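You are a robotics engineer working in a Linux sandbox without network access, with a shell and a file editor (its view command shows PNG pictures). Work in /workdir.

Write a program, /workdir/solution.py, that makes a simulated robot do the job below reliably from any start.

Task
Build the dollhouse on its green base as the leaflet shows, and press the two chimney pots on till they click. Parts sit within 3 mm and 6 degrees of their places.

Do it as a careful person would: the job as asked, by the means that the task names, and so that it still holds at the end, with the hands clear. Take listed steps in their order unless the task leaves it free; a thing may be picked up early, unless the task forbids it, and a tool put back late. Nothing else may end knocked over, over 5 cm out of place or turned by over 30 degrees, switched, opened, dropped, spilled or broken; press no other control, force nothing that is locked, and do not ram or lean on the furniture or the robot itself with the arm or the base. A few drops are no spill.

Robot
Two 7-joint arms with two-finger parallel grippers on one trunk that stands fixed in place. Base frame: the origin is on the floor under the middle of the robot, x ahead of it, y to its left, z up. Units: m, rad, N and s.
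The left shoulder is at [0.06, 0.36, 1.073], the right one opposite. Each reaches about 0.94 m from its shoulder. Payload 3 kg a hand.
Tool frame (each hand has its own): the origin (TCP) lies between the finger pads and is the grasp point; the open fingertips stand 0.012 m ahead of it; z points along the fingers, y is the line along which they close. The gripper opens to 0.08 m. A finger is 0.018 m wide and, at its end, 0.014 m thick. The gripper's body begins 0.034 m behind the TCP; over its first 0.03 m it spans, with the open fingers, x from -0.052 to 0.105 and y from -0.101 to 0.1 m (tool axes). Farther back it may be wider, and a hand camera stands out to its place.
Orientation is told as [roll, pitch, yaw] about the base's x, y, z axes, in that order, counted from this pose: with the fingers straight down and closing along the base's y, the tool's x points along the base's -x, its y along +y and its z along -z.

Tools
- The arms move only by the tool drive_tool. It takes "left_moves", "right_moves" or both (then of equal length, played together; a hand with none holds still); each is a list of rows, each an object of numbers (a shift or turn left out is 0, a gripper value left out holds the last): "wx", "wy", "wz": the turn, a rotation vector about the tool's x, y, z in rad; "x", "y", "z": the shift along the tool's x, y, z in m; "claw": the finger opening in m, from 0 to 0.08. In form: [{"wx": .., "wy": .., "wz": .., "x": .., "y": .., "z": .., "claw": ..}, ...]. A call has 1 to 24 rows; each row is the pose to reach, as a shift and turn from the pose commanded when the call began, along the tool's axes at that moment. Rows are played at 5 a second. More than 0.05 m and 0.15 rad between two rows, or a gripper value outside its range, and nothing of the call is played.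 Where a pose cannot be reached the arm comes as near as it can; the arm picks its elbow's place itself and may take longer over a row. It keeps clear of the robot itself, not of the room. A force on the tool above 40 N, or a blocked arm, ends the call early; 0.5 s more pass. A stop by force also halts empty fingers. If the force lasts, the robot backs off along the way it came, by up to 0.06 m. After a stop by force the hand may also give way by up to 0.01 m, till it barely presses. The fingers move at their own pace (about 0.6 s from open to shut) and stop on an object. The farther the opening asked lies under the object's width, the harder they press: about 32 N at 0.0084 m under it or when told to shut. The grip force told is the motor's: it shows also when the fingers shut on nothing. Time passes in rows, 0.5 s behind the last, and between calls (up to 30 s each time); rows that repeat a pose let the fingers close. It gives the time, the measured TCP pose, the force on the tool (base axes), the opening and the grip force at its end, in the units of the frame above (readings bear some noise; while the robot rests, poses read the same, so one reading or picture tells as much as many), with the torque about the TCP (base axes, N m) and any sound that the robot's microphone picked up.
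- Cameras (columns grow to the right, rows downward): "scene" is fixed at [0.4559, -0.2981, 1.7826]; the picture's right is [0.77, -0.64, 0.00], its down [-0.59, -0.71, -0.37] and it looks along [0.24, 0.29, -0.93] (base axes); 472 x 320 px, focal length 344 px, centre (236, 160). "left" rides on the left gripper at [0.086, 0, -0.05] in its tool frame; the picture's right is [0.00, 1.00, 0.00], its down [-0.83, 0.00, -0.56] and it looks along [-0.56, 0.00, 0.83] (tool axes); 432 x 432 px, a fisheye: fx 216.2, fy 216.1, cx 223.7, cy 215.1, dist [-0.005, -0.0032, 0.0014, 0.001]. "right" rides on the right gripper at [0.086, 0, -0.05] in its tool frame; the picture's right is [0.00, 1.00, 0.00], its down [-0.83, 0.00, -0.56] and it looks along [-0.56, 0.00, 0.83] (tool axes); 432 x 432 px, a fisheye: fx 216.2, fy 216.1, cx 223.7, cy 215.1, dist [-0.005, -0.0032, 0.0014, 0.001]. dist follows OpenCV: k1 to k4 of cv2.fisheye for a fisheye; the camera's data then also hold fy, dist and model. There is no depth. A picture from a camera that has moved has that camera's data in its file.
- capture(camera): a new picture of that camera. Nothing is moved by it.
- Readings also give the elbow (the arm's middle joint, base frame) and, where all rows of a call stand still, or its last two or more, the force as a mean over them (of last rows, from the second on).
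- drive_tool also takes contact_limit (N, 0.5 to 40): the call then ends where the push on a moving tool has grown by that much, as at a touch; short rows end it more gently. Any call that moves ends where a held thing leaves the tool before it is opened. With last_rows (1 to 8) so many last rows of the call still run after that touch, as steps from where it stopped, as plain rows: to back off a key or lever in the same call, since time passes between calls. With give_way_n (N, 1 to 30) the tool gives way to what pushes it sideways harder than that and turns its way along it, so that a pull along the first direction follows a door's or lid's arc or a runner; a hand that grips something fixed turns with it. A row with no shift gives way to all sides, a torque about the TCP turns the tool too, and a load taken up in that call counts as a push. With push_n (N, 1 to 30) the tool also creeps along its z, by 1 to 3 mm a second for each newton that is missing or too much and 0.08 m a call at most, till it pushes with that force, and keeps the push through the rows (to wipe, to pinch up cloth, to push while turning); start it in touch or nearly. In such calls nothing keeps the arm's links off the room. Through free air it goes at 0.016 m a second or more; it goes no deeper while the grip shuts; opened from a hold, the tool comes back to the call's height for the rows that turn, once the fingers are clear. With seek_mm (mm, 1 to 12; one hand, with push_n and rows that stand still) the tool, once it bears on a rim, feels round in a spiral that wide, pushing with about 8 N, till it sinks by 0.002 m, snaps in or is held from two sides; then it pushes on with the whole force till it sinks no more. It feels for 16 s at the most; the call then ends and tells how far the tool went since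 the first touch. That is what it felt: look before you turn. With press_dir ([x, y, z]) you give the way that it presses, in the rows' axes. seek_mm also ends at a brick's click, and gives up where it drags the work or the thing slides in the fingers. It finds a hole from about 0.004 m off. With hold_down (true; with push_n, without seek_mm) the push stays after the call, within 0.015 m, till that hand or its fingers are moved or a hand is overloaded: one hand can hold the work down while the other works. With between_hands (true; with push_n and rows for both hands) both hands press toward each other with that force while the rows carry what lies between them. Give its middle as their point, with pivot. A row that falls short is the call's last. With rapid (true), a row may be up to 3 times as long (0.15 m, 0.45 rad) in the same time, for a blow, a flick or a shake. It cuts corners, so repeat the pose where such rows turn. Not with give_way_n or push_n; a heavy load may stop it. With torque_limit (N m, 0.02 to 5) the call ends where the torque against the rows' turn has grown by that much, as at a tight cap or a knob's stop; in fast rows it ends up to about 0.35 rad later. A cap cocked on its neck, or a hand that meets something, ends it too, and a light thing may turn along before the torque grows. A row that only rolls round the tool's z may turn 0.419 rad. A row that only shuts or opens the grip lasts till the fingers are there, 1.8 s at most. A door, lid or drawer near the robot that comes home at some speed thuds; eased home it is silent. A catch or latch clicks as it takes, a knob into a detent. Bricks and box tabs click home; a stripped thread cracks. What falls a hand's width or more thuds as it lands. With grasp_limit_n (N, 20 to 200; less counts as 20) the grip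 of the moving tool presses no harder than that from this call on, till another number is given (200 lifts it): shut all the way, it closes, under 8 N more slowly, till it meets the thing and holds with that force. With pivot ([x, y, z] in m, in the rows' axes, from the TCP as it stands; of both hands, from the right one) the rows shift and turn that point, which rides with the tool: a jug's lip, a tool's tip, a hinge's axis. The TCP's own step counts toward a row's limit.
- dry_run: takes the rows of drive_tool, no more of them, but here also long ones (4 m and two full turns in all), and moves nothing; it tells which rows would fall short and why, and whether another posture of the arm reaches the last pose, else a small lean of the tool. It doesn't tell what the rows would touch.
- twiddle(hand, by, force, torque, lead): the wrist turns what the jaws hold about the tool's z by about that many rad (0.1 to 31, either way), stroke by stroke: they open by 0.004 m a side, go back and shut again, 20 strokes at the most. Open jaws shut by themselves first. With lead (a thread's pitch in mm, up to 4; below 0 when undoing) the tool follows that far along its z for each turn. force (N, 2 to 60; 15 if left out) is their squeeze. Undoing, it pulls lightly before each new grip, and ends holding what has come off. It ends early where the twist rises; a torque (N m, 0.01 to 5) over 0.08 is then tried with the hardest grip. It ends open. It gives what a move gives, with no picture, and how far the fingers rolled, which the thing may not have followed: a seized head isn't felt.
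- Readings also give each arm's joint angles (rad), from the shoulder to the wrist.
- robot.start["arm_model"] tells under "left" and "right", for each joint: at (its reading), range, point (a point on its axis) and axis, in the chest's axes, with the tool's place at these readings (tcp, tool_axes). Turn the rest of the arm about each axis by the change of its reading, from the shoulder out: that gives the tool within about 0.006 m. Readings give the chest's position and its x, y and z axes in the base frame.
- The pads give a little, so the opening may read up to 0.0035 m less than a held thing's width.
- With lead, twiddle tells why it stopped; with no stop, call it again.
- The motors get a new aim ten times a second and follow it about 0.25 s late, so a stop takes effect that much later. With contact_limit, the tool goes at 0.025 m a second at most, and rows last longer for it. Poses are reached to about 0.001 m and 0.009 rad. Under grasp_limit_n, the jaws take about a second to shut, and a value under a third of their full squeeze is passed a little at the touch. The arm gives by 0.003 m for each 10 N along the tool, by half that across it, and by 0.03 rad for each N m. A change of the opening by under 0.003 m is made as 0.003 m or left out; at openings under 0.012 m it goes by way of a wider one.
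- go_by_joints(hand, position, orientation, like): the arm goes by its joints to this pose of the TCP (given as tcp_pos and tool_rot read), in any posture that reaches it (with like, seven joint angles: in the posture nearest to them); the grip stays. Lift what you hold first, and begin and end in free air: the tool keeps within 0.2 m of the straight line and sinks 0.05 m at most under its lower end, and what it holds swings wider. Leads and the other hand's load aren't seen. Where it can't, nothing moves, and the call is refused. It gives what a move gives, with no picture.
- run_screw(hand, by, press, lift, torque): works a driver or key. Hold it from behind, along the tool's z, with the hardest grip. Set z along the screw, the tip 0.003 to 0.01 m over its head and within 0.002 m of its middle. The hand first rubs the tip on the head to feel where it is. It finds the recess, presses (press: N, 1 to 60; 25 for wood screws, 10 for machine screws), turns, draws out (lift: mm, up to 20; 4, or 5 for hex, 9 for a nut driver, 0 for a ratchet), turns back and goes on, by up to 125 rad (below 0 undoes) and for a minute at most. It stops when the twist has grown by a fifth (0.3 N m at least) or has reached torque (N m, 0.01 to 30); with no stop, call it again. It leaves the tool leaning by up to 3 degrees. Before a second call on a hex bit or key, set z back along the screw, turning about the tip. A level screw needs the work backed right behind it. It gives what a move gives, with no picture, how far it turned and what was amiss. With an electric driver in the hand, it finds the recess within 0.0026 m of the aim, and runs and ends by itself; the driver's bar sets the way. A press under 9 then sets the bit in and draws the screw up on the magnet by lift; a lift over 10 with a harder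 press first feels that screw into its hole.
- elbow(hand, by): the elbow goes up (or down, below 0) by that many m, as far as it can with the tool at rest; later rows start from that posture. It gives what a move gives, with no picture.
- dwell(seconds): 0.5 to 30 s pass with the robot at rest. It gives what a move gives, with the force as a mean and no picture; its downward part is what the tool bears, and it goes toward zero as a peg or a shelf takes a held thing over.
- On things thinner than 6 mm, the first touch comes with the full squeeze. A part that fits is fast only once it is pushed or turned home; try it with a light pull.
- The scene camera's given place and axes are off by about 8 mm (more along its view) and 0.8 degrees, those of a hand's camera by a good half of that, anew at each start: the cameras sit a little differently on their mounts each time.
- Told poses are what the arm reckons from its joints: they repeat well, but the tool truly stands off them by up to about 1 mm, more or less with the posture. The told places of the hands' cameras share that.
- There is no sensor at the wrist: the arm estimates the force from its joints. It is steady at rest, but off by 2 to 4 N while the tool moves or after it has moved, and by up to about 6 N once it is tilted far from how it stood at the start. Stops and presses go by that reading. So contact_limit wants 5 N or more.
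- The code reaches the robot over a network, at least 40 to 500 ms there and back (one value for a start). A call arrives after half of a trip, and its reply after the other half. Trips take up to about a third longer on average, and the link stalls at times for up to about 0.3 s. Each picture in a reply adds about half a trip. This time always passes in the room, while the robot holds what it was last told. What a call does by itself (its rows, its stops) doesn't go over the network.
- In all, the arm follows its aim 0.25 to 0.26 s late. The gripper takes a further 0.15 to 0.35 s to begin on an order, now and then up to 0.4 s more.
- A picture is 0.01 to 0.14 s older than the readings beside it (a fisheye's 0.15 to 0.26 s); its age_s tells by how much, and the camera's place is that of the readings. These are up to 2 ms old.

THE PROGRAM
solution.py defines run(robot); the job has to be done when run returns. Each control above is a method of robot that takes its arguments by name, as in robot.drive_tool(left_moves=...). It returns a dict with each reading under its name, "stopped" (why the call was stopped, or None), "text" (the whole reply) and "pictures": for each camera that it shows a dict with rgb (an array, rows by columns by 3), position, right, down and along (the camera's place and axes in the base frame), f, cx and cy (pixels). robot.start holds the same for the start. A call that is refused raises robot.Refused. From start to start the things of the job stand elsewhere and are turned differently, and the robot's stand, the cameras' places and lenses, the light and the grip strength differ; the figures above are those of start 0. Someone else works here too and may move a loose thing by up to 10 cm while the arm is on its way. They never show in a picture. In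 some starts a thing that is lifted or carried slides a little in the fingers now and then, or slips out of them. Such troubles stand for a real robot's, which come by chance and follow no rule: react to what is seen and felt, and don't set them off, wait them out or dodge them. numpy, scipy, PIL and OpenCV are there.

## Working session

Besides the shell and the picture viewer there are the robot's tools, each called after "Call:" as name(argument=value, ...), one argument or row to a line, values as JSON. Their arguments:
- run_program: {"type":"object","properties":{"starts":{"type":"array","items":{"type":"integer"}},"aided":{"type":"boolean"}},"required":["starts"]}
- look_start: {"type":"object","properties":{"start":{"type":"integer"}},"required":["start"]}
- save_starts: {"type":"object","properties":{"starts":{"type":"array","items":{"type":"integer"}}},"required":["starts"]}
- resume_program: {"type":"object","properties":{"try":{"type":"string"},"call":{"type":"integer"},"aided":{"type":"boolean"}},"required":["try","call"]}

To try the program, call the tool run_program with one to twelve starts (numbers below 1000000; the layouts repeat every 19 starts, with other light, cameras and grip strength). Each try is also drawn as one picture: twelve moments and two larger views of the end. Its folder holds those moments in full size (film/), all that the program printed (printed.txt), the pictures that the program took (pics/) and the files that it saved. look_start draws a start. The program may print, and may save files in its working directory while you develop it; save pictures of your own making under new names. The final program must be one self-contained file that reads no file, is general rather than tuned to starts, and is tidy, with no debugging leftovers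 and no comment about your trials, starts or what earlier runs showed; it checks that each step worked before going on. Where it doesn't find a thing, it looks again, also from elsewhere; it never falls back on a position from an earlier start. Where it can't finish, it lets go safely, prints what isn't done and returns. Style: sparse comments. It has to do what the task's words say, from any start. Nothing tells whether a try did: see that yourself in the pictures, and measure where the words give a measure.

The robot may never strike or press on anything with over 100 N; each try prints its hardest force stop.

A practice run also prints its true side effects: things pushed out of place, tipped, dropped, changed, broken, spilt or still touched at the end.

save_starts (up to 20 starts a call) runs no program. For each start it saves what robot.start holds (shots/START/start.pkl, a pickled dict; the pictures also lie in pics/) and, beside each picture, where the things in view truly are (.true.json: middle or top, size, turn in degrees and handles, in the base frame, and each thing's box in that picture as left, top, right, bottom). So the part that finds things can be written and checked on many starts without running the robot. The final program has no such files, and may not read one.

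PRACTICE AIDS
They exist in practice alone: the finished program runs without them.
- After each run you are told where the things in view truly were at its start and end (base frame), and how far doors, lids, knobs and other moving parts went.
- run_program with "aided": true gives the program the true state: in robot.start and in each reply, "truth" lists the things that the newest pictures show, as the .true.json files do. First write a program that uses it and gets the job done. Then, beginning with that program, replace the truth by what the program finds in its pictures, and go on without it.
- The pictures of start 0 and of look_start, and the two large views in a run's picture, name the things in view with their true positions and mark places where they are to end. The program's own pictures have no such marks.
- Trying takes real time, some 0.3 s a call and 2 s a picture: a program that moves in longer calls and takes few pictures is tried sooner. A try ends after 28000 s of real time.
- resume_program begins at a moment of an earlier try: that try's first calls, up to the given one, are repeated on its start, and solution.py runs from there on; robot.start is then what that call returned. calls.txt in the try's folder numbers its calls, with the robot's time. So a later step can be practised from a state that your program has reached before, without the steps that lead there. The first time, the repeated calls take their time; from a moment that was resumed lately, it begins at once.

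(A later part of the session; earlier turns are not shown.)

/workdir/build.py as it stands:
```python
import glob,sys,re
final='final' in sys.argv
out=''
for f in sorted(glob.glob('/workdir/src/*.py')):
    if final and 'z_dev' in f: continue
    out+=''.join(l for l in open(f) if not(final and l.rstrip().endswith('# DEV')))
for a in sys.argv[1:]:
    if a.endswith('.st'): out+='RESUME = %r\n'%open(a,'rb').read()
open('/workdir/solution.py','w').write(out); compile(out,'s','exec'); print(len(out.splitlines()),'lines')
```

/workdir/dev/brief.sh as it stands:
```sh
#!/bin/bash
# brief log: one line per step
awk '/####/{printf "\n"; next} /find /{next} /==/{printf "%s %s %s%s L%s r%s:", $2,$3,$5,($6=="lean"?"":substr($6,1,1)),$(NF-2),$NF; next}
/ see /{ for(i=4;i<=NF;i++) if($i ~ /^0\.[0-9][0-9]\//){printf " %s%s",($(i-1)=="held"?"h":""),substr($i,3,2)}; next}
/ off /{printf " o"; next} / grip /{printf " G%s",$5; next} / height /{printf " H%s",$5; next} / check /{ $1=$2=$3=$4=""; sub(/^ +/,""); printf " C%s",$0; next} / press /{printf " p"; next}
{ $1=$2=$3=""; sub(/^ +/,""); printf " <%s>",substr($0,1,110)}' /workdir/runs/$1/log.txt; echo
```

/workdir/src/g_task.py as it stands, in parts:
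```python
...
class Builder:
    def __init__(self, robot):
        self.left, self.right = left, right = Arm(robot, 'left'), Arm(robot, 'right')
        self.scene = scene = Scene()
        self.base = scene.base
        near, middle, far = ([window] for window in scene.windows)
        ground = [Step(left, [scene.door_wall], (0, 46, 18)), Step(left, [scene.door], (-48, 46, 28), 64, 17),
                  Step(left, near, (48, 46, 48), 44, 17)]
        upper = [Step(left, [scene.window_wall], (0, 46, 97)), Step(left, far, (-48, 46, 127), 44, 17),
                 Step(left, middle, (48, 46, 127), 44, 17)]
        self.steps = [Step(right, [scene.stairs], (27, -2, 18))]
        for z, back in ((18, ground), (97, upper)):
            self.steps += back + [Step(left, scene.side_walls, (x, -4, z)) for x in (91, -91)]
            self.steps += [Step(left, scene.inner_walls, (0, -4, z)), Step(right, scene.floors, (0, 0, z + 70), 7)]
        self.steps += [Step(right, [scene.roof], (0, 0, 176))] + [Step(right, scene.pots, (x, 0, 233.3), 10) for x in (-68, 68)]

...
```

Call:
run_program(
  starts=[95,97,99,111],
  aided=true,
)

```text
start 95: the program ran to its end; ended at 118 s after 40 calls; force stops 0; side effects: house stairs is still touched; picture: runs/017_start95/film.png
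truly, at the start (base frame, m): house base middle [0.821, -0.037, 0.729], turned -92.0 degrees; staircase middle [0.894, -0.455, 0.764], turned -87.0 degrees; door wall middle [0.845, 0.292, 0.769], turned -92.0 degrees; toy door middle [0.786, 0.396, 0.756], turned -92.0 degrees; toy window middle [0.784, 0.328, 0.746], turned -92.0 degrees; side wall middle [0.638, 0.399, 0.769], turned 4.0 degrees; inner wall middle [0.64, 0.361, 0.769], turned 4.0 degrees; side wall middle [0.643, 0.323, 0.769], turned 4.0 degrees; house floor middle [0.66, -0.05, 0.742], turned -95.0 degrees; window wall middle [0.895, 0.291, 0.769], turned -92.0 degrees; toy window middle [0.781, 0.261, 0.746], turned -92.0 degrees; toy window middle [0.779, 0.193, 0.746], turned -92.0 degrees; side wall middle [0.645, 0.285, 0.769], turned 4.0 degrees; inner wall middle [0.648, 0.247, 0.769], turned 4.0 degrees; side wall middle [0.65, 0.209, 0.769], turned 4.0 degrees; house floor middle [0.817, -0.265, 0.742], turned -90.0 degrees
truly, at the end (base frame, m): house base middle [0.821, -0.037, 0.729], turned -92.0 degrees; staircase middle [0.82, -0.064, 0.777], turned -92.0 degrees; door wall middle [0.845, 0.292, 0.769], turned -92.0 degrees; toy door middle [0.786, 0.396, 0.756], turned -92.0 degrees; toy window middle [0.784, 0.328, 0.746], turned -92.0 degrees; side wall middle [0.638, 0.399, 0.769], turned 4.0 degrees; inner wall middle [0.64, 0.361, 0.769], turned 4.0 degrees; side wall middle [0.643, 0.323, 0.769], turned 4.0 degrees; house floor middle [0.66, -0.05, 0.742], turned -95.0 degrees; window wall middle [0.895, 0.291, 0.769], turned -92.0 degrees; toy window middle [0.781, 0.261, 0.746], turned -92.0 degrees; toy window middle [0.779, 0.193, 0.746], turned -92.0 degrees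; side wall middle [0.645, 0.285, 0.769], turned 4.0 degrees; inner wall middle [0.648, 0.247, 0.769], turned 4.0 degrees; side wall middle [0.65, 0.209, 0.769], turned 4.0 degrees; house floor middle [0.817, -0.265, 0.742], turned -90.0 degrees
Not finished: Trouble('touch on the way down')

start 97: the program ran to its end; ended at 106 s after 37 calls; force stops 0; side effects: none; picture: runs/017_start97/film.png
truly, at the start (base frame, m): house base middle [0.815, -0.023, 0.729], turned -94.0 degrees; staircase middle [0.849, -0.452, 0.764], turned -90.0 degrees; door wall middle [0.835, 0.303, 0.769], turned -93.0 degrees; toy door middle [0.777, 0.408, 0.756], turned -93.0 degrees; toy window middle [0.773, 0.34, 0.746], turned -93.0 degrees; side wall middle [0.621, 0.402, 0.769], turned 14.0 degrees; inner wall middle [0.631, 0.365, 0.769], turned 14.0 degrees; side wall middle [0.64, 0.328, 0.769], turned 14.0 degrees; house floor middle [0.625, 0.03, 0.742], turned -102.0 degrees; window wall middle [0.885, 0.3, 0.769], turned -93.0 degrees; toy window middle [0.77, 0.272, 0.746], turned -93.0 degrees; toy window middle [0.767, 0.204, 0.746], turned -93.0 degrees; side wall middle [0.649, 0.291, 0.769], turned 14.0 degrees; inner wall middle [0.659, 0.254, 0.769], turned 14.0 degrees; side wall middle [0.668, 0.217, 0.769], turned 14.0 degrees; house floor middle [0.821, -0.259, 0.742], turned -86.0 degrees
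truly, at the end (base frame, m): house base middle [0.815, -0.023, 0.729], turned -94.0 degrees; staircase middle [0.912, -0.445, 0.762], turned -90.0 degrees; door wall middle [0.835, 0.303, 0.769], turned -93.0 degrees; toy door middle [0.777, 0.408, 0.756], turned -93.0 degrees; toy window middle [0.773, 0.34, 0.746], turned -93.0 degrees; side wall middle [0.621, 0.402, 0.769], turned 14.0 degrees; inner wall middle [0.631, 0.365, 0.769], turned 14.0 degrees; side wall middle [0.64, 0.328, 0.769], turned 14.0 degrees; house floor middle [0.625, 0.03, 0.742], turned -102.0 degrees; window wall middle [0.885, 0.3, 0.769], turned -93.0 degrees; toy window middle [0.77, 0.272, 0.746], turned -93.0 degrees; toy window middle [0.767, 0.204, 0.746], turned -93.0 degrees; side wall middle [0.649, 0.291, 0.769], turned 14.0 degrees; inner wall middle [0.659, 0.254, 0.769], turned 14.0 degrees; side wall middle [0.668, 0.217, 0.769], turned 14.0 degrees; house floor middle [0.821, -0.259, 0.742], turned -86.0 degrees
Not finished: Dropped()

start 99: the program ran to its end; ended at 743 s after 431 calls; force stops 0; side effects: house roof is still touched; picture: runs/017_start99/film.png
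truly, at the start (base frame, m): house base middle [0.84, -0.014, 0.729], turned -93.0 degrees; staircase middle [0.946, -0.457, 0.764], turned -126.0 degrees; door wall middle [0.845, 0.294, 0.769], turned -72.0 degrees; toy door middle [0.755, 0.372, 0.756], turned -72.0 degrees; toy window middle [0.775, 0.307, 0.746], turned -72.0 degrees; side wall middle [0.642, 0.393, 0.769], turned -3.0 degrees; inner wall middle [0.64, 0.355, 0.769], turned -3.0 degrees; side wall middle [0.638, 0.317, 0.769], turned -3.0 degrees; house floor middle [0.646, 0.021, 0.742], turned -94.0 degrees; window wall middle [0.893, 0.309, 0.769], turned -72.0 degrees; toy window middle [0.796, 0.243, 0.746], turned -72.0 degrees; toy window middle [0.816, 0.178, 0.746], turned -72.0 degrees; side wall middle [0.636, 0.28, 0.769], turned -3.0 degrees; inner wall middle [0.635, 0.242, 0.769], turned -3.0 degrees; side wall middle [0.633, 0.204, 0.769], turned -3.0 degrees; house floor middle [0.833, -0.258, 0.742], turned -92.0 degrees
truly, at the end (base frame, m): house base middle [0.772, 0.021, 0.729], turned -96.0 degrees; staircase middle [0.767, -0.006, 0.768], turned -95.0 degrees; door wall middle [0.819, 0.016, 0.773], turned -96.0 degrees; toy door middle [0.824, 0.065, 0.776], turned -96.0 degrees; toy window middle [0.825, 0.064, 0.865], turned -96.0 degrees; side wall middle [0.78, 0.112, 0.852], turned -6.0 degrees; inner wall middle [0.77, 0.022, 0.852], turned -6.0 degrees; side wall middle [0.761, -0.069, 0.852], turned -6.0 degrees; house floor middle [0.774, 0.021, 0.812], turned -96.0 degrees; window wall middle [0.82, 0.016, 0.852], turned -96.0 degrees; toy window middle [0.815, -0.031, 0.865], turned -96.0 degrees; toy window middle [0.814, -0.031, 0.786], turned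 -96.0 degrees; side wall middle [0.779, 0.112, 0.773], turned -6.0 degrees; inner wall middle [0.77, 0.021, 0.773], turned -6.0 degrees; side wall middle [0.76, -0.069, 0.773], turned -6.0 degrees; house floor middle [0.775, 0.022, 0.892], turned -96.0 degrees
Not finished: Trouble('the roof does not go in')

start 111: the program ran to its end; ended at 817 s after 428 calls; force stops 0; side effects: house roof is still touched; picture: runs/017_start111/film.png
truly, at the start (base frame, m): house base middle [0.828, 0.007, 0.729], turned -92.0 degrees; staircase middle [0.88, -0.465, 0.764], turned -80.0 degrees; door wall middle [0.835, 0.292, 0.769], turned -96.0 degrees; toy door middle [0.783, 0.4, 0.756], turned -96.0 degrees; toy window middle [0.776, 0.332, 0.746], turned -96.0 degrees; side wall middle [0.648, 0.387, 0.769], turned 0.0 degrees; inner wall middle [0.648, 0.349, 0.769], turned 0.0 degrees; side wall middle [0.648, 0.311, 0.769], turned 0.0 degrees; house floor middle [0.683, -0.036, 0.742], turned -90.0 degrees; window wall middle [0.884, 0.287, 0.769], turned -96.0 degrees; toy window middle [0.769, 0.264, 0.746], turned -96.0 degrees; toy window middle [0.762, 0.197, 0.746], turned -96.0 degrees; side wall middle [0.647, 0.273, 0.769], turned 0.0 degrees; inner wall middle [0.647, 0.235, 0.769], turned 0.0 degrees; side wall middle [0.647, 0.197, 0.769], turned 0.0 degrees; house floor middle [0.811, -0.262, 0.742], turned -98.0 degrees
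truly, at the end (base frame, m): house base middle [0.808, 0.029, 0.729], turned -91.0 degrees; staircase middle [0.806, 0.002, 0.768], turned -90.0 degrees; toy window middle [0.857, 0.077, 0.865], turned -91.0 degrees; side wall middle [0.808, 0.121, 0.852], turned -1.0 degrees; inner wall middle [0.806, 0.03, 0.852], turned -1.0 degrees; side wall middle [0.804, -0.062, 0.852], turned -1.0 degrees; house floor middle [0.81, 0.03, 0.812], turned -91.0 degrees; window wall middle [0.856, 0.029, 0.852], turned -91.0 degrees; toy window middle [0.855, -0.019, 0.865], turned -91.0 degrees; side wall middle [0.804, -0.062, 0.773], turned -1.0 degrees; house floor middle [0.81, 0.03, 0.891], turned -91.0 degrees; house roof middle [0.81, 0.033, 0.939], turned -91.0 degrees; chimney pot middle [0.685, -0.421, 0.732], turned -74.0 degrees; chimney pot middle [0.724, -0.447, 0.732], turned -91.0 degrees; board rest middle [0.683, -0.036, 0.729], turned -90.0 degrees; leaflet middle [1.022, -0.177, 0.853], turned -89.0 degrees
Not finished: Trouble('the roof does not go in')
```

```bash
cd /workdir && for s in 95 97 99 111; do echo "--- $s"; dev/brief.sh 017_start$s | cut -c1-260; done
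```

```text
--- 95

c29 v13 staircase L25 r9.3: 75 81 G25.8 87 h41 <STOP stopped in row 16 (right hand): touch [ 2.6 -1. 1.6]>
--- 97

c29 v13 staircase L25 r15.2: 72 85 G26.0 <STOP stopped in row 4 (right hand): the held thing left the tool [ 1.5 0.1 -0.4]>
--- 99

c29 v13 staircase L50 r10.7: 84 84 G25.5 88 h85 86 h83 o H-0.9 <slide True 37 [-31.0 -69.4 -0.1|1 0 -30] [0.5 0.6 7.3]> 83 C0.77/85 [0.2 -0.2 -0.9|-4 -0 13]
c50 v18 window L15 r3.0: 72 60 G43.4 74 h70 66 h72 o 66 h71 o H-0.7 72 C0.76/97 [0.1 1.5 -1.1|34 4 2]c70 v24 doorw L20 r5.8: 70 62 G59.0 60 h71 80 h70 o 73 h70 o H0.3 69 C0.70/264 [-0.0 0.6 0.1|7 -0 2]
c90 v30 door L15 r2.1:c90 v30 door L15 r2.1: 68 61 G43.4 66 h70 69 h71 o H16.6 69 C0.75/97 [-0.8 -0.4 -0.5|-1 1 1]
c109 v35 window L27 r1.2:c109 v35 window L27 r1.2: 68 57 G43.4 66 h74 68 h73 o H16.2 64 C0.72/60 [-0.4 -0.2 -1.0|4 5 2]
c127 v40 sidew L15 r6.0: 76 72 G8.1 71 h74 61 h69 o H0.6 66 C0.73/90 [0.1 0.8 -0.2|9 -0 6]
c145 v45 sidew L15 r6.0: 75 72 G8.1 70 h70 63 h71 o 63 h70 o H1.0 67 C0.74/90 [0.3 0.5 -0.3|4 -2 5]
c165 v51 innerw L15 r10.4: 78 72 G8.1 75 h70 63 h65 o H0.8 68 C0.74/93 [0.2 1.0 0.0|17 -3 1]
c184 v56 floor L0 r9.4: 87 80 G35.4 77 h81 78 h76 o 78 h74 o 78 h75 o 77 h74 o H0.5 78 C0.80/338 [-0.0 -0.0 0.0|2 2 1]
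c209 v64 windoww L25 r15.1: 66 71 G59.3 70 h72 63 h70 o 60 h70 o H0.0 67 C0.70/232 [-0.1 0.2 -0.2|5 1 1]
c229 v70 window L12 r2.4:c229 v70 window L12 r2.4: 67 60 G43.4 63 h74 61 h74 o H15.8 65 C0.77/81 [0.5 -0.1 -1.4|9 2 1]
c247 v75 window L24 r1.4:c247 v75 window L24 r1.4: 76 55 G43.4 62 h69 60 h70 o H15.3 64 C0.68/61 [-0.5 0.4 -1.0|7 2 -0]
c265 v80 sidew L15 r6.0: 71 71 G8.1 70 h69 70 h64 o 66 h63 o H0.8 71 C0.71/94 [0.0 -1.0 1.0|-11 1 4]
c285 v86 sidew L15 r6.0: 75 70 G8.1 71 h71 61 h61 o H1.4 67 C0.72/94 [0.1 0.3 0.1|7 0 3]
c303 v91 innerw L15 r16.4: 78 76 G8.1 69 h72 62 h61 o 62 h61 o 61 h61 o 61 h61 o H0.6 66 C0.68/90 [0.0 0.2 -0.8|6 0 5]
c328 v99 floor L0 r14.0: 87 81 G35.4 69 h79 78 h77 o 78 h77 o H0.2 83 C0.85/274 [-0.2 0.0 -0.0|4 4 0]
c348 v105 roof L15 r23.3: 77 71 G59.8 80 h72 64 h69 o 84 h69 o 63 h69 o 62 h68 o <STOP stopped in row 6 (right hand): touch [-1.3 0.3 2. ]> H8.4 63 h69 o <STOP stopped in row 7 (right hand): touch [0.4 0.3 2.5]> H8.2 64 h69 o <STOP stopped in row 6 (right hand
--- 111

c29 v13 staircase L35 r15.6: 78 81 G25.7 87 h69 87 h63 o H-0.6 <slide True 12 [-21.2 -20.8 -0.0|0 -0 45] [-0.4 0.6 0.4]> 81 C0.65/52 [0.4 -0.2 -1.0|1 -3 9]
c49 v18 doorw L30 r2.9: 74 75 G59.1 72 h77 77 h76 o 76 h76 o 76 h76 o H0.2 67 C0.73/236 [0.0 0.4 0.0|5 2 -0]
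c71 v25 door L24 r1.4:c71 v25 door L24 r1.4: 74 65 G43.6 71 h68 71 h69 o H15.6 73 C0.77/78 [-0.7 0.1 -0.7|-4 3 -2]
c90 v30 window L12 r3.0: 77 60 G43.6 75 h76 59 h61 o H-0.9 70 C0.71/101 [-0.2 0.3 -1.2|7 4 -2]c108 v35 window L42 r1.1: 73 71 G43.6 73 h71 70 h70 o H16.1 71 C0.79/48 [-0.1 0.9 -0.8|21 -1 -0]
c126 v40 sidew L20 r5.8: 78 74 G7.9 70 h70 67 h74 o 67 h73 o H-0.0 73 C0.79/108 [0.2 0.1 0.1|1 -4 1]
c146 v46 sidew L15 r6.0: 78 71 G7.9 74 h74 66 h64 o H0.7 70 C0.77/98 [0.1 0.4 -0.1|4 -1 2]
c164 v51 innerw L15 r10.4: 79 74 G7.9 76 h72 65 h70 o 64 h68 o H0.9 71 C0.74/97 [0.0 0.8 0.1|12 0 -6]
c185 v57 floor L0 r4.2: 86 74 G35.6 70 h80 80 h76 o 78 h75 o H0.3 78 C0.81/327 [-0.0 0.0 0.0|3 2 -0]
c206 v63 windoww L30 r16.1: 78 76 G59.4 69 h78 63 h74 o H0.6 65 C0.72/233 [0.1 0.1 -0.1|3 -1 0]
c224 v68 window L21 r1.6:c224 v68 window L21 r1.6: 67 62 G43.6 65 h69 64 h67 o 65 h69 o H16.3 67 C0.75/79 [0.1 -0.2 -1.8|14 1 5]
c244 v74 window L42 r1.1:c244 v74 window L42 r1.1: 73 65 G43.9 66 h68 64 h71 o H16.0 67 C0.79/46 [-0.3 0.3 -1.7|13 -0 -2]
c262 v79 sidew L20 r5.8: 77 69 G7.9 75 h69 66 h69 o 64 h69 o H0.3 70 C0.74/104 [0.0 0.4 -0.0|4 1 -2]
c282 v85 sidew L15 r6.0: 76 75 G7.9 71 h68 68 h68 o 68 h63 o H0.7 68 C0.74/97 [-0.2 0.6 -0.1|6 3 -1]
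c302 v91 innerw L15 r16.4: 80 75 G7.9 72 h74 59 h63 o 61 h62 o 60 h63 o 62 h65 o H0.3 69 C0.70/94 [-0.0 0.3 -0.4|9 0 2]
c327 v99 floor L15 r5.0: 86 80 G35.6 67 h80 78 h77 o H0.6 78 C0.81/363 [0.0 0.0 -0.1|3 -1 -1]
c345 v104 roof L25 r22.5: 77 72 G59.7 78 h70 27 h71 o <STOP stopped in row 7 (right hand): touch [ 1.3 5.3 -1.4]> H8.2 61 h68 o 40 h66 o 62 h67 o 55 h71 o <STOP stopped in row 6 (right hand): touch [-1.2 4.8 -0.9]> H7.7 71 h68 o 38 h68 o 63 h68 o 63 h68 o <STO
```

```bash
cd /workdir && grep -A22 "step 15" runs/017_start99/log.txt | cut -c1-170; python dev/rec.py 017_start99 s2 c0,0,432,380 106 108 109 110; cp v/a.png v/b.png; python dev/rec.py 017_start95 s2 c0,0,432,380 raw 15 16
```

```text
  620 c348 v105 #### step 15 cpu 73
  620 c348 v105 == roof lean 15 room 23.3
  627 c350 v106 see roof 0.77/342 [-0.0 -0.4 0.1|0 -0 -0]
  631 c353 v107 see roof 0.71/315 [0.2 0.3 -1.0|-4 -1 1]
  633 c354 v107   grip 59.8 [0.6 0.4 1.2|5 -4 -4]
  639 c357 v108 see base 0.80/170 [-0.1 0.6 -0.3|3 4 1] held 0.72/319 [0.3 0.0 1.0|3 5 -2]
  644 c361 v109 see base 0.64/89 [0.4 -0.5 -0.6|-2 1 -3] held 0.69/319 [0.6 -0.2 1.1|4 5 -3]
  644 c361 v109   off [-0.4 -0.7 11.6|-1 -6 0]
  647 c363 v110 see base 0.84/43 [-0.2 -0.6 0.0|3 -0 -2] held 0.69/318 [0.0 -0.2 0.8|2 5 -3]
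  647 c363 v110   off [-0.1 1.6 10.9|-1 1 2]
  650 c365 v111 see base 0.63/89 [0.0 0.6 -0.0|-3 -0 2] held 0.69/319 [0.3 -0.2 0.9|3 5 -3]
  650 c365 v111   off [0.2 -1.1 11.0|2 2 0]
  653 c367 v112 see base 0.62/88 [-0.2 -0.1 -0.0|0 -0 -1] held 0.68/319 [0.5 -0.2 1.0|3 6 -3]
  653 c367 v112   off [-0.4 -0.0 11.5|2 2 1]
  656 c368 v112   STOP stopped in row 6 (right hand): touch [-1.3  0.3  2. ]
  656 c368 v112   height 8.4 [-1.3  0.3  2. ]
  658 c371 v113 see base 0.63/88 [-0.0 -0.2 -0.0|-0 -0 0] held 0.69/318 [0.3 -0.2 0.6|2 6 -3]
  658 c371 v113   off [-0.1 0.4 11.6|-1 -3 0]
  661 c372 v113   STOP stopped in row 7 (right hand): touch [0.4 0.3 2.5]
  661 c372 v113   height 8.2 [0.4 0.3 2.5]
  664 c375 v114 see base 0.64/88 [-0.1 0.0 -0.0|-1 0 1] held 0.69/317 [0.4 -0.1 0.6|3 7 -3]
  664 c375 v114   off [1.3 0.1 10.9|4 -0 3]
  667 c376 v114   STOP stopped in row 6 (right hand): touch [-0.4  1.   1.2]
```

View /workdir/v/b.png

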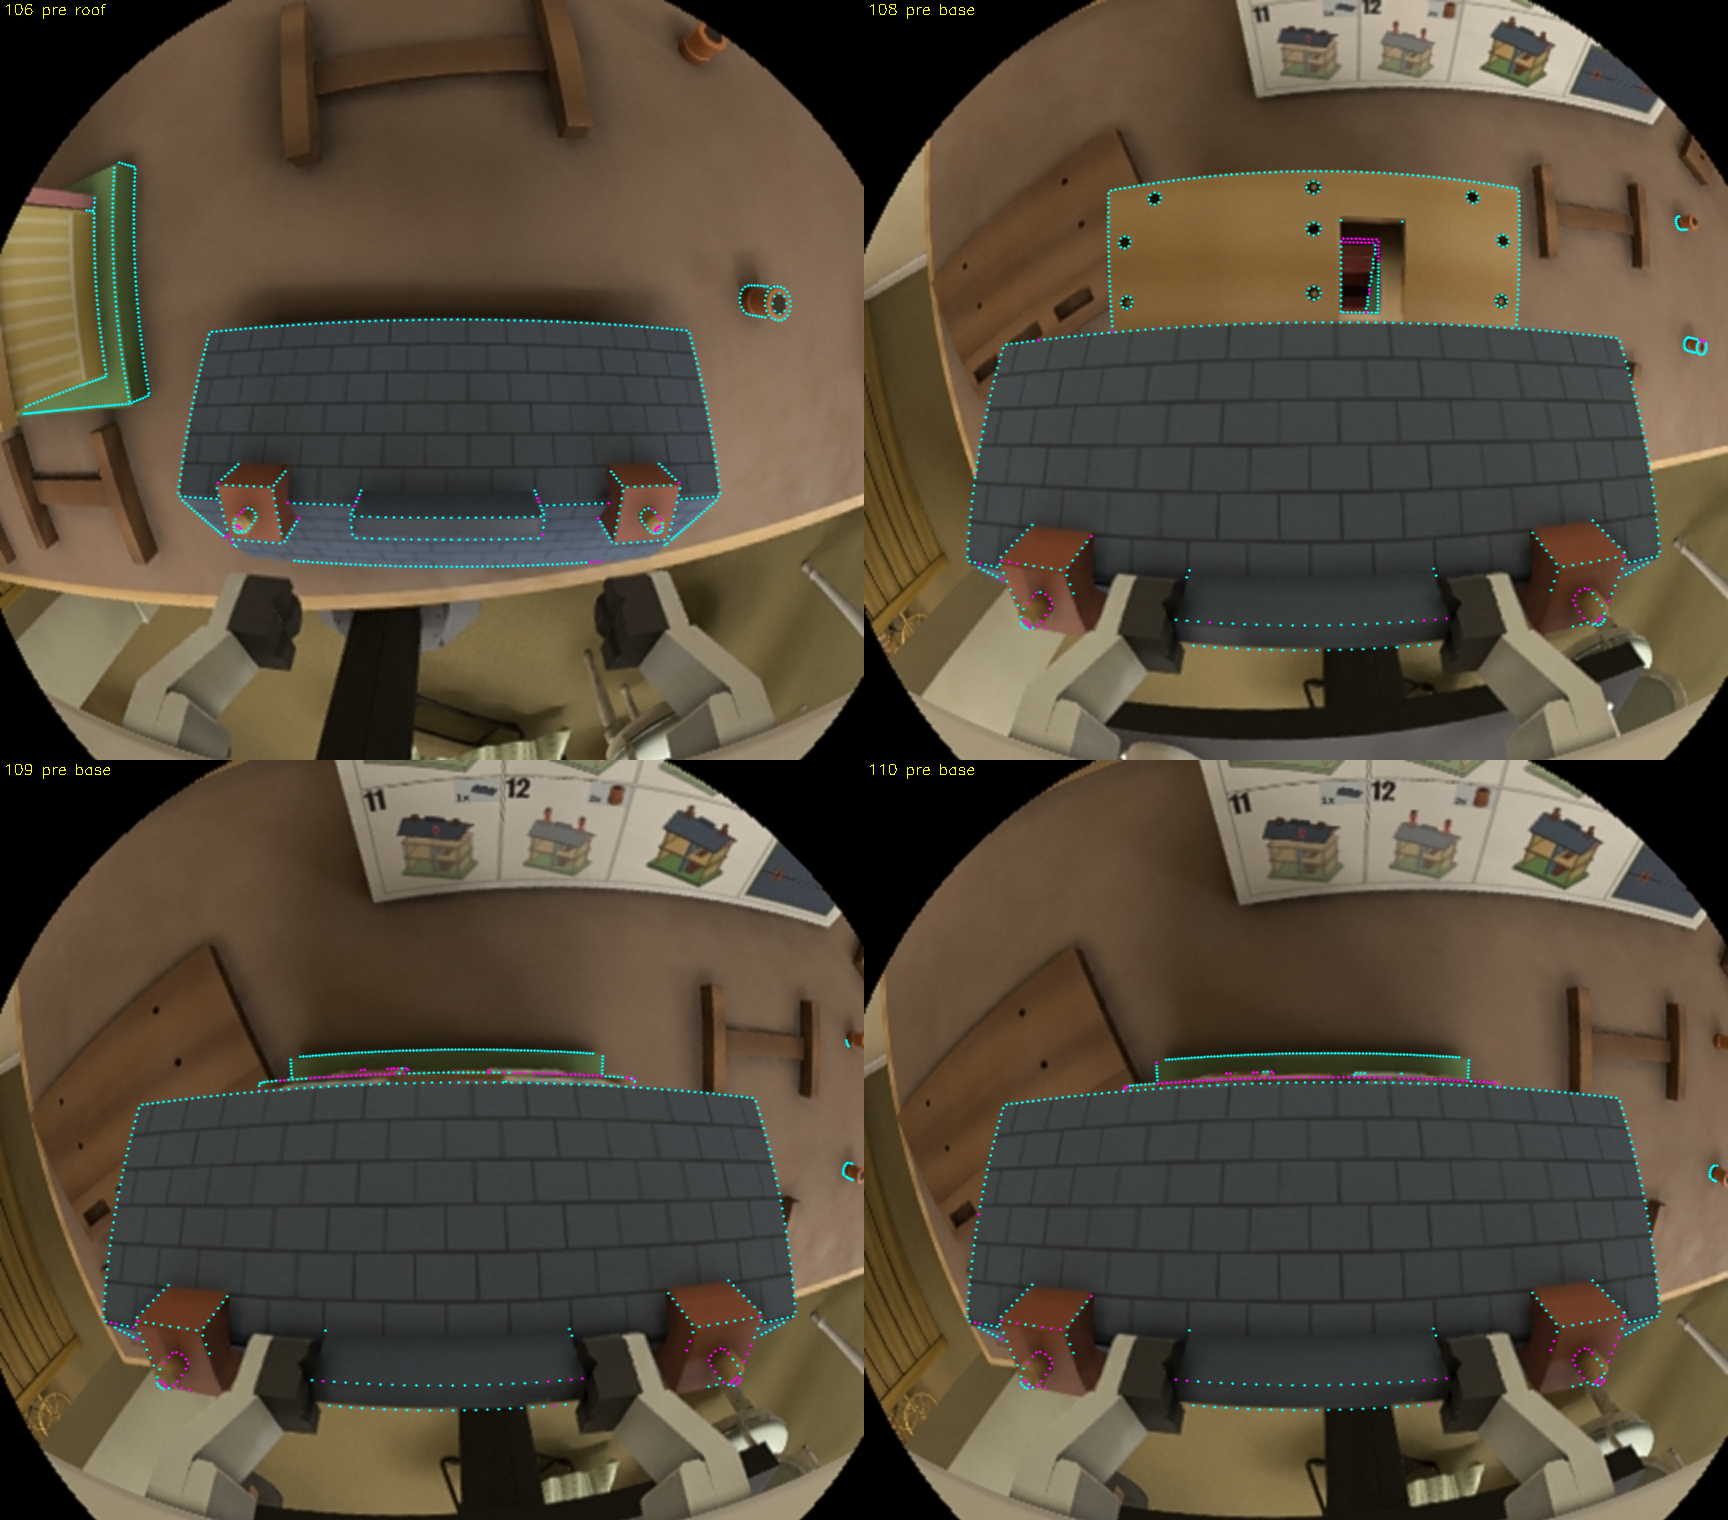

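View /workdir/v/a.png

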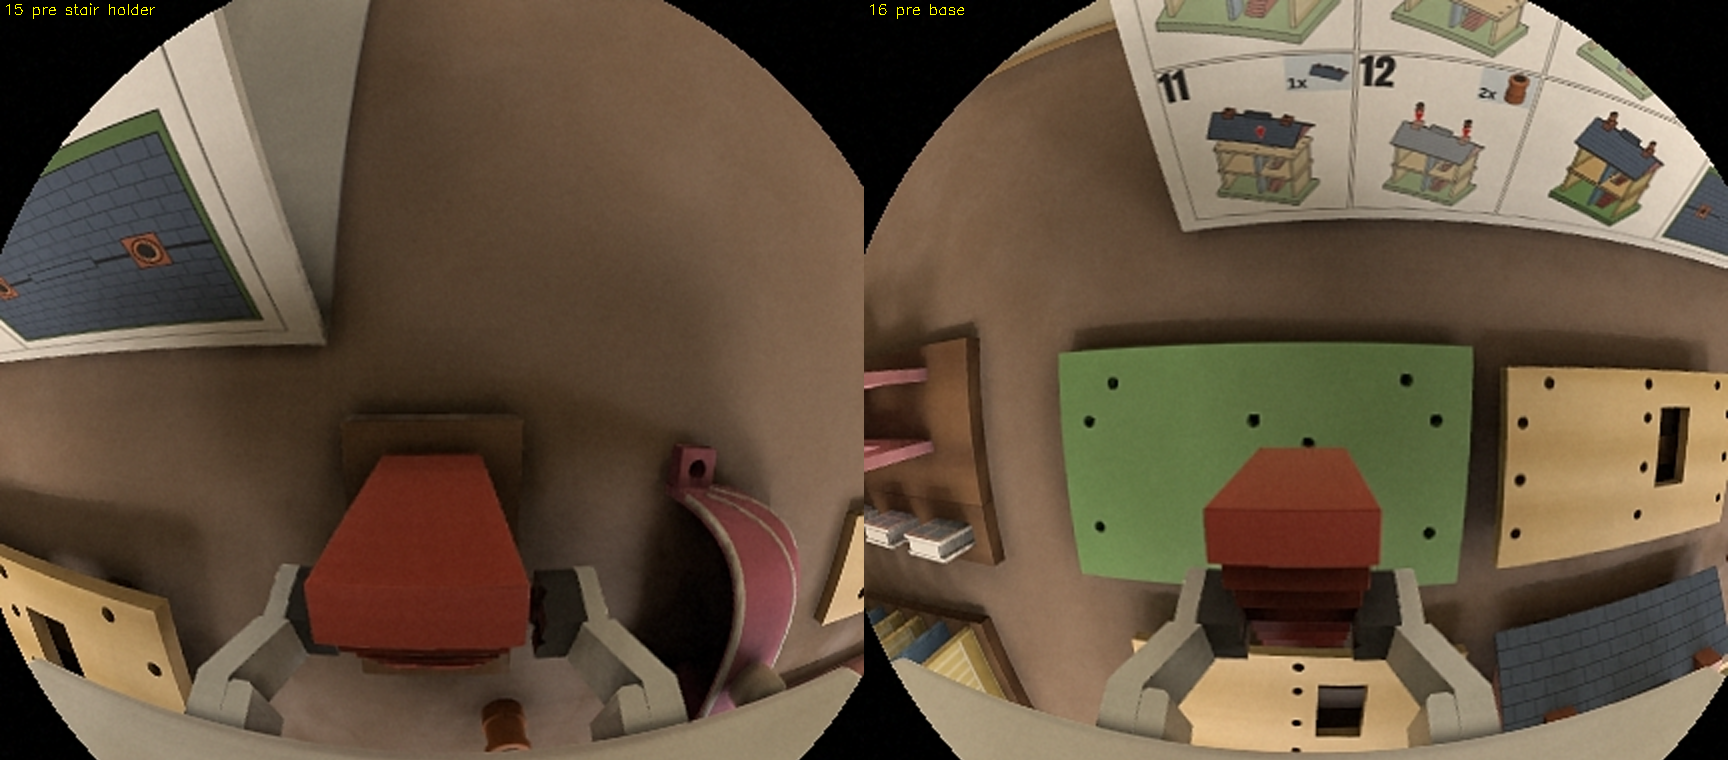

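```bash
cd /workdir && tail -6 runs/017_start97/log.txt | cut -c1-250; tail -5 runs/017_start97/calls.txt | cut -c1-300; ls runs/017_start97 runs/017_start97/film; tail -5 runs/017_start95/calls.txt | cut -c1-200
```

```text
   61 c29 v13 #### step 0 cpu 31
   61 c29 v13 == staircase lean 25 room 15.2
   95 c31 v14 see stair holder 0.72/52 [-0.3 -0.5 -0.4|1 0 -3]
  100 c34 v15 see stair holder 0.85/83 [0.4 -0.2 -0.1|-0 0 7]
  103 c35 v15   grip 26.0 [-0.6 0.1 -0.8|1 -3 -5]
  106 c37 v15   STOP stopped in row 4 (right hand): the held thing left the tool [ 1.5  0.1 -0.4]
33 99.8 s drive_tool
34 100.2 s capture
35 102.6 s drive_tool
36 104.4 s drive_tool
37 106.0 s drive_tool
runs/017_start97:
calls.txt
film
film.png
log.txt
pics
printed.txt
rec
solution.py

runs/017_start97/film:
00_0s.png
01_6s.png
02_15s.png
03_28s.png
04_36s.png
05_43s.png
06_48s.png
07_54s.png
08_61s.png
09_100s.png
10_106s.png
11_106s.png
36 107.0 s drive_tool
37 111.3 s drive_tool
38 111.7 s capture
39 113.3 s drive_tool
40 117.5 s drive_tool
```

View /workdir/runs/017_start97/film.png

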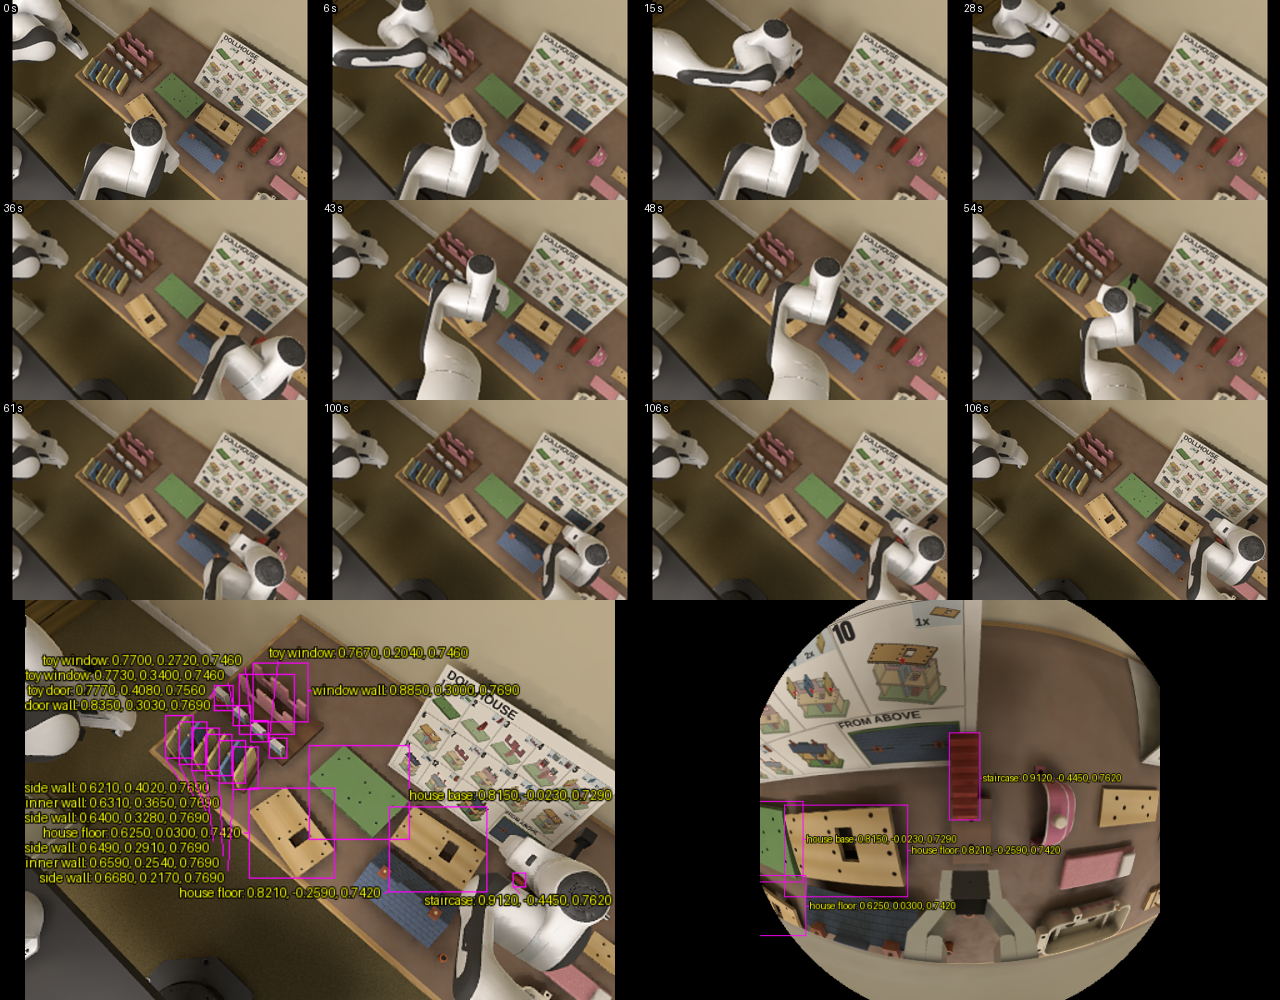

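```bash
cd /workdir && ls -l --time-style=full-iso runs/017_start*/log.txt runs/017_start99/rec/000.pk runs/017_start111/rec/000.pk runs/017_start99/rec/step15.st | awk '{print $7,$9}'; sed -i 's/\[scene.roof\], (0, 0, 176))/[scene.roof], (0, -4, 176))/; s/(x, 0, 233.3), 10)/(x, -4, 233.3), 10)/' src/g_task.py; python build.py runs/017_start99/rec/step15.st
```

```text
06:24:07.499784429 runs/017_start111/log.txt
05:58:23.152008242 runs/017_start111/rec/000.pk
06:01:08.965924345 runs/017_start95/log.txt
06:00:51.466900981 runs/017_start97/log.txt
06:21:38.297834262 runs/017_start99/log.txt
05:58:24.628927174 runs/017_start99/rec/000.pk
06:16:21.239951362 runs/017_start99/rec/step15.st
1190 lines
```

Call:
resume_program(
  try="017_start99",
  call=348,
  aided=true,
)

```text
start 99: the program ran to its end; ended at 755 s after 83 calls; force stops 0; side effects: none; picture: runs/018_start99/film.png
truly, at the start (base frame, m): house base middle [0.84, -0.014, 0.729], turned -93.0 degrees; staircase middle [0.946, -0.457, 0.764], turned -126.0 degrees; door wall middle [0.845, 0.294, 0.769], turned -72.0 degrees; toy door middle [0.755, 0.372, 0.756], turned -72.0 degrees; toy window middle [0.775, 0.307, 0.746], turned -72.0 degrees; side wall middle [0.642, 0.393, 0.769], turned -3.0 degrees; inner wall middle [0.64, 0.355, 0.769], turned -3.0 degrees; side wall middle [0.638, 0.317, 0.769], turned -3.0 degrees; house floor middle [0.646, 0.021, 0.742], turned -94.0 degrees; window wall middle [0.893, 0.309, 0.769], turned -72.0 degrees; toy window middle [0.796, 0.243, 0.746], turned -72.0 degrees; toy window middle [0.816, 0.178, 0.746], turned -72.0 degrees; side wall middle [0.636, 0.28, 0.769], turned -3.0 degrees; inner wall middle [0.635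, 0.242, 0.769], turned -3.0 degrees; side wall middle [0.633, 0.204, 0.769], turned -3.0 degrees; house floor middle [0.833, -0.258, 0.742], turned -92.0 degrees
truly, at the end (base frame, m): house base middle [0.772, 0.021, 0.729], turned -96.0 degrees; staircase middle [0.768, -0.006, 0.768], turned -95.0 degrees; door wall middle [0.819, 0.016, 0.773], turned -96.0 degrees; toy door middle [0.824, 0.065, 0.776], turned -96.0 degrees; toy window middle [0.825, 0.064, 0.865], turned -96.0 degrees; side wall middle [0.78, 0.113, 0.852], turned -6.0 degrees; inner wall middle [0.77, 0.022, 0.852], turned -6.0 degrees; side wall middle [0.76, -0.068, 0.852], turned -6.0 degrees; house floor middle [0.774, 0.022, 0.812], turned -96.0 degrees; window wall middle [0.82, 0.017, 0.852], turned -96.0 degrees; toy window middle [0.815, -0.03, 0.865], turned -96.0 degrees; toy window middle [0.814, -0.031, 0.786], turned -96.0 degrees; side wall middle [0.779, 0.112, 0.773], turned -6.0 degrees; inner wall middle [0.77, 0.022, 0.773], turned -6.0 degrees; side wall middle [0.76, -0.069, 0.773], turned -6.0 degrees; house floor middle [0.774, 0.022, 0.891], turned -96.0 degrees
```

```bash
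cd /workdir && cut -c1-150 runs/018_start99/log.txt | grep -v "  off"
```

```text
  621 c348 v-1 #### step 15 cpu 1
  621 c348 v-1 == roof lean 15 room 23.3
  627 c350 v0 see roof 0.75/343 [0.1 -0.2 -0.0|-1 0 0]
  631 c353 v1 see roof 0.70/314 [-0.3 0.0 -0.9|-3 -1 2]
  634 c354 v1   grip 59.8 [0.6 -0.6 0.9|-6 -1 -3]
  639 c357 v2 see base 0.76/202 [-0.3 0.6 -0.4|3 4 1] held 0.73/318 [0.4 -0.2 0.3|-6 6 -1]
  645 c361 v3 see base 0.62/90 [0.4 -0.9 -0.6|-3 1 -3] held 0.69/319 [0.2 0.0 0.6|-6 6 -2]
  648 c363 v4 see base 0.57/108 [-0.3 0.1 0.1|2 -0 -3] held 0.68/318 [0.2 -0.0 0.4|-6 6 -2]
  650 c365 v5 see base 0.54/112 [0.1 -0.2 0.0|-0 0 2] held 0.69/318 [0.2 0.1 0.1|-6 6 -2]
  653 c366 v5   height 0.9 [-1.3 -0.5  2.6]
  657 c369 v6 see base 0.74/408 [-0.4 0.8 1.0|2 0 -4]
  657 c370 v6   check 0.76/349 [-0.1 0.3 0.1|9 1 0]
  657 c370 v6 #### step 16 cpu 6
  657 c370 v6 == chimney pot lean 25 room 4.3
  665 c372 v7 see chimney pot 0.80/26 [-0.2 0.1 -0.3|-0 -0 0]
  670 c375 v8 see chimney pot 0.71/58 [0.2 0.5 0.1|0 0 0]
  672 c376 v8   grip 15.3 [-0.1 -1.3 -0.1|2 5 3]
  679 c379 v9 see base 0.76/170 [-0.4 1.1 -0.3|3 2 3] held 0.72/36 [0.1 -0.0 -0.6|0 9 0]
  684 c383 v10 see base 0.81/128 [0.1 -0.4 -0.0|-2 -1 -2] held 0.68/36 [0.2 -0.2 -0.7|-0 10 -0]
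  687 c384 v10   height 1.2 [ 1.3 -0.9  4.1]
  688 c385 v10   press [-0.5 0.8 1.1|2 2 -1] [ 1.3 -1.   6.4]
  690 c386 v10   TEXT heard: snap
  690 c386 v10   press [-0.3 0.7 0.3|2 2 -1] [ 0.4 -1.5  6.6]
  690 c387 v10   press [-0.1 0.7 0.3|2 0 -2] [-0.4 -1.8  9. ]
  692 c388 v10   press [-0.0 0.6 0.2|1 -2 -2] [-0.7 -2.  10.6]
  692 c389 v10   press [0.1 0.6 0.2|1 -2 -2] [-1.2 -2.2 13.1]
  694 c390 v10   press [0.3 0.7 0.2|1 -3 -2] [-1.4 -2.3 14.4]
  694 c391 v10   press [0.2 0.8 0.2|2 -6 -1] [ 0.1 -0.8 16.5]
  696 c392 v10   press [0.2 0.8 0.2|2 -6 -1] [ 0.1 -0.8 17.9]
  696 c393 v10   press [0.5 0.7 0.2|1 -6 -2] [-2.3 -3.2 20.5]
  698 c394 v10   press [0.6 0.8 0.2|2 -8 -2] [-0.6 -1.4 21.5]
  698 c395 v11 see base 0.81/124 [-0.2 0.0 -0.4|-2 -1 -1] held 0.69/36 [0.8 0.3 -0.7|0 13 0]
  704 c399 v12 see base 0.79/204 [-0.7 -0.2 0.5|1 2 2]
  704 c400 v12   check 0.78/42 [0.8 -0.3 1.2|-6 -3 0]
  704 c400 v12 #### step 17 cpu 11
  704 c400 v12 == chimney pot lean 15 room 4.9
  710 c402 v13 see chimney pot 0.80/28 [0.1 0.2 -0.1|-0 -0 -0]
  716 c405 v14 see chimney pot 0.71/59 [-0.5 -0.3 -0.0|-0 -0 -2]
  718 c406 v14   grip 15.6 [-0.8 0.3 -0.6|-3 -5 2]
  725 c409 v15 see base 0.78/382 [0.9 -0.8 -0.2|-0 -2 -2] held 0.72/36 [-0.0 -0.1 -0.6|0 -3 0]
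  730 c413 v16 see base 0.76/346 [0.2 0.2 0.3|-1 -1 0] held 0.69/36 [0.2 -0.1 -0.5|0 -2 0]
  733 c414 v16   height 0.7 [-0.4  0.   3. ]
  734 c415 v16   press [0.1 0.0 0.6|-6 -7 -1] [-0.4 -0.3  5.4]
  735 c416 v16   TEXT heard: snap
  735 c416 v16   press [0.4 0.2 -0.3|-6 -5 -1] [-1.  -0.7  5.5]
  736 c417 v16   press [0.4 0.2 -0.3|-6 -7 -1] [-1.5 -0.9  8.4]
  737 c418 v16   press [0.6 0.3 -0.3|-6 -7 -1] [-1.9 -1.   9.8]
  738 c419 v16   press [0.7 0.3 -0.3|-5 -9 -0] [-2.4 -1.7 12.8]
  739 c420 v16   press [0.6 0.2 -0.3|-5 -10 -0] [-1.1 -0.2 13.8]
  740 c421 v16   press [0.6 0.2 -0.3|-6 -14 -1] [-0.5 -1.  16.5]
  741 c422 v16   press [0.8 0.2 -0.3|-6 -12 -1] [-3.6 -2.5 18.4]
  742 c423 v16   press [0.7 0.3 -0.3|-6 -16 -1] [-1.  -1.9 19.3]
  743 c424 v16   press [0.9 0.2 -0.4|-6 -16 -1] [-3.1 -1.7 22.7]
  743 c425 v17 see base 0.76/320 [-0.7 -0.5 -0.6|-7 2 3] held 0.70/36 [0.4 0.2 -0.8|0 -2 0]
  750 c429 v18 see base 0.79/405 [0.1 0.6 0.6|7 -0 -3]
  750 c430 v18   check 0.78/43 [0.7 -0.5 0.6|-17 -11 1]
```

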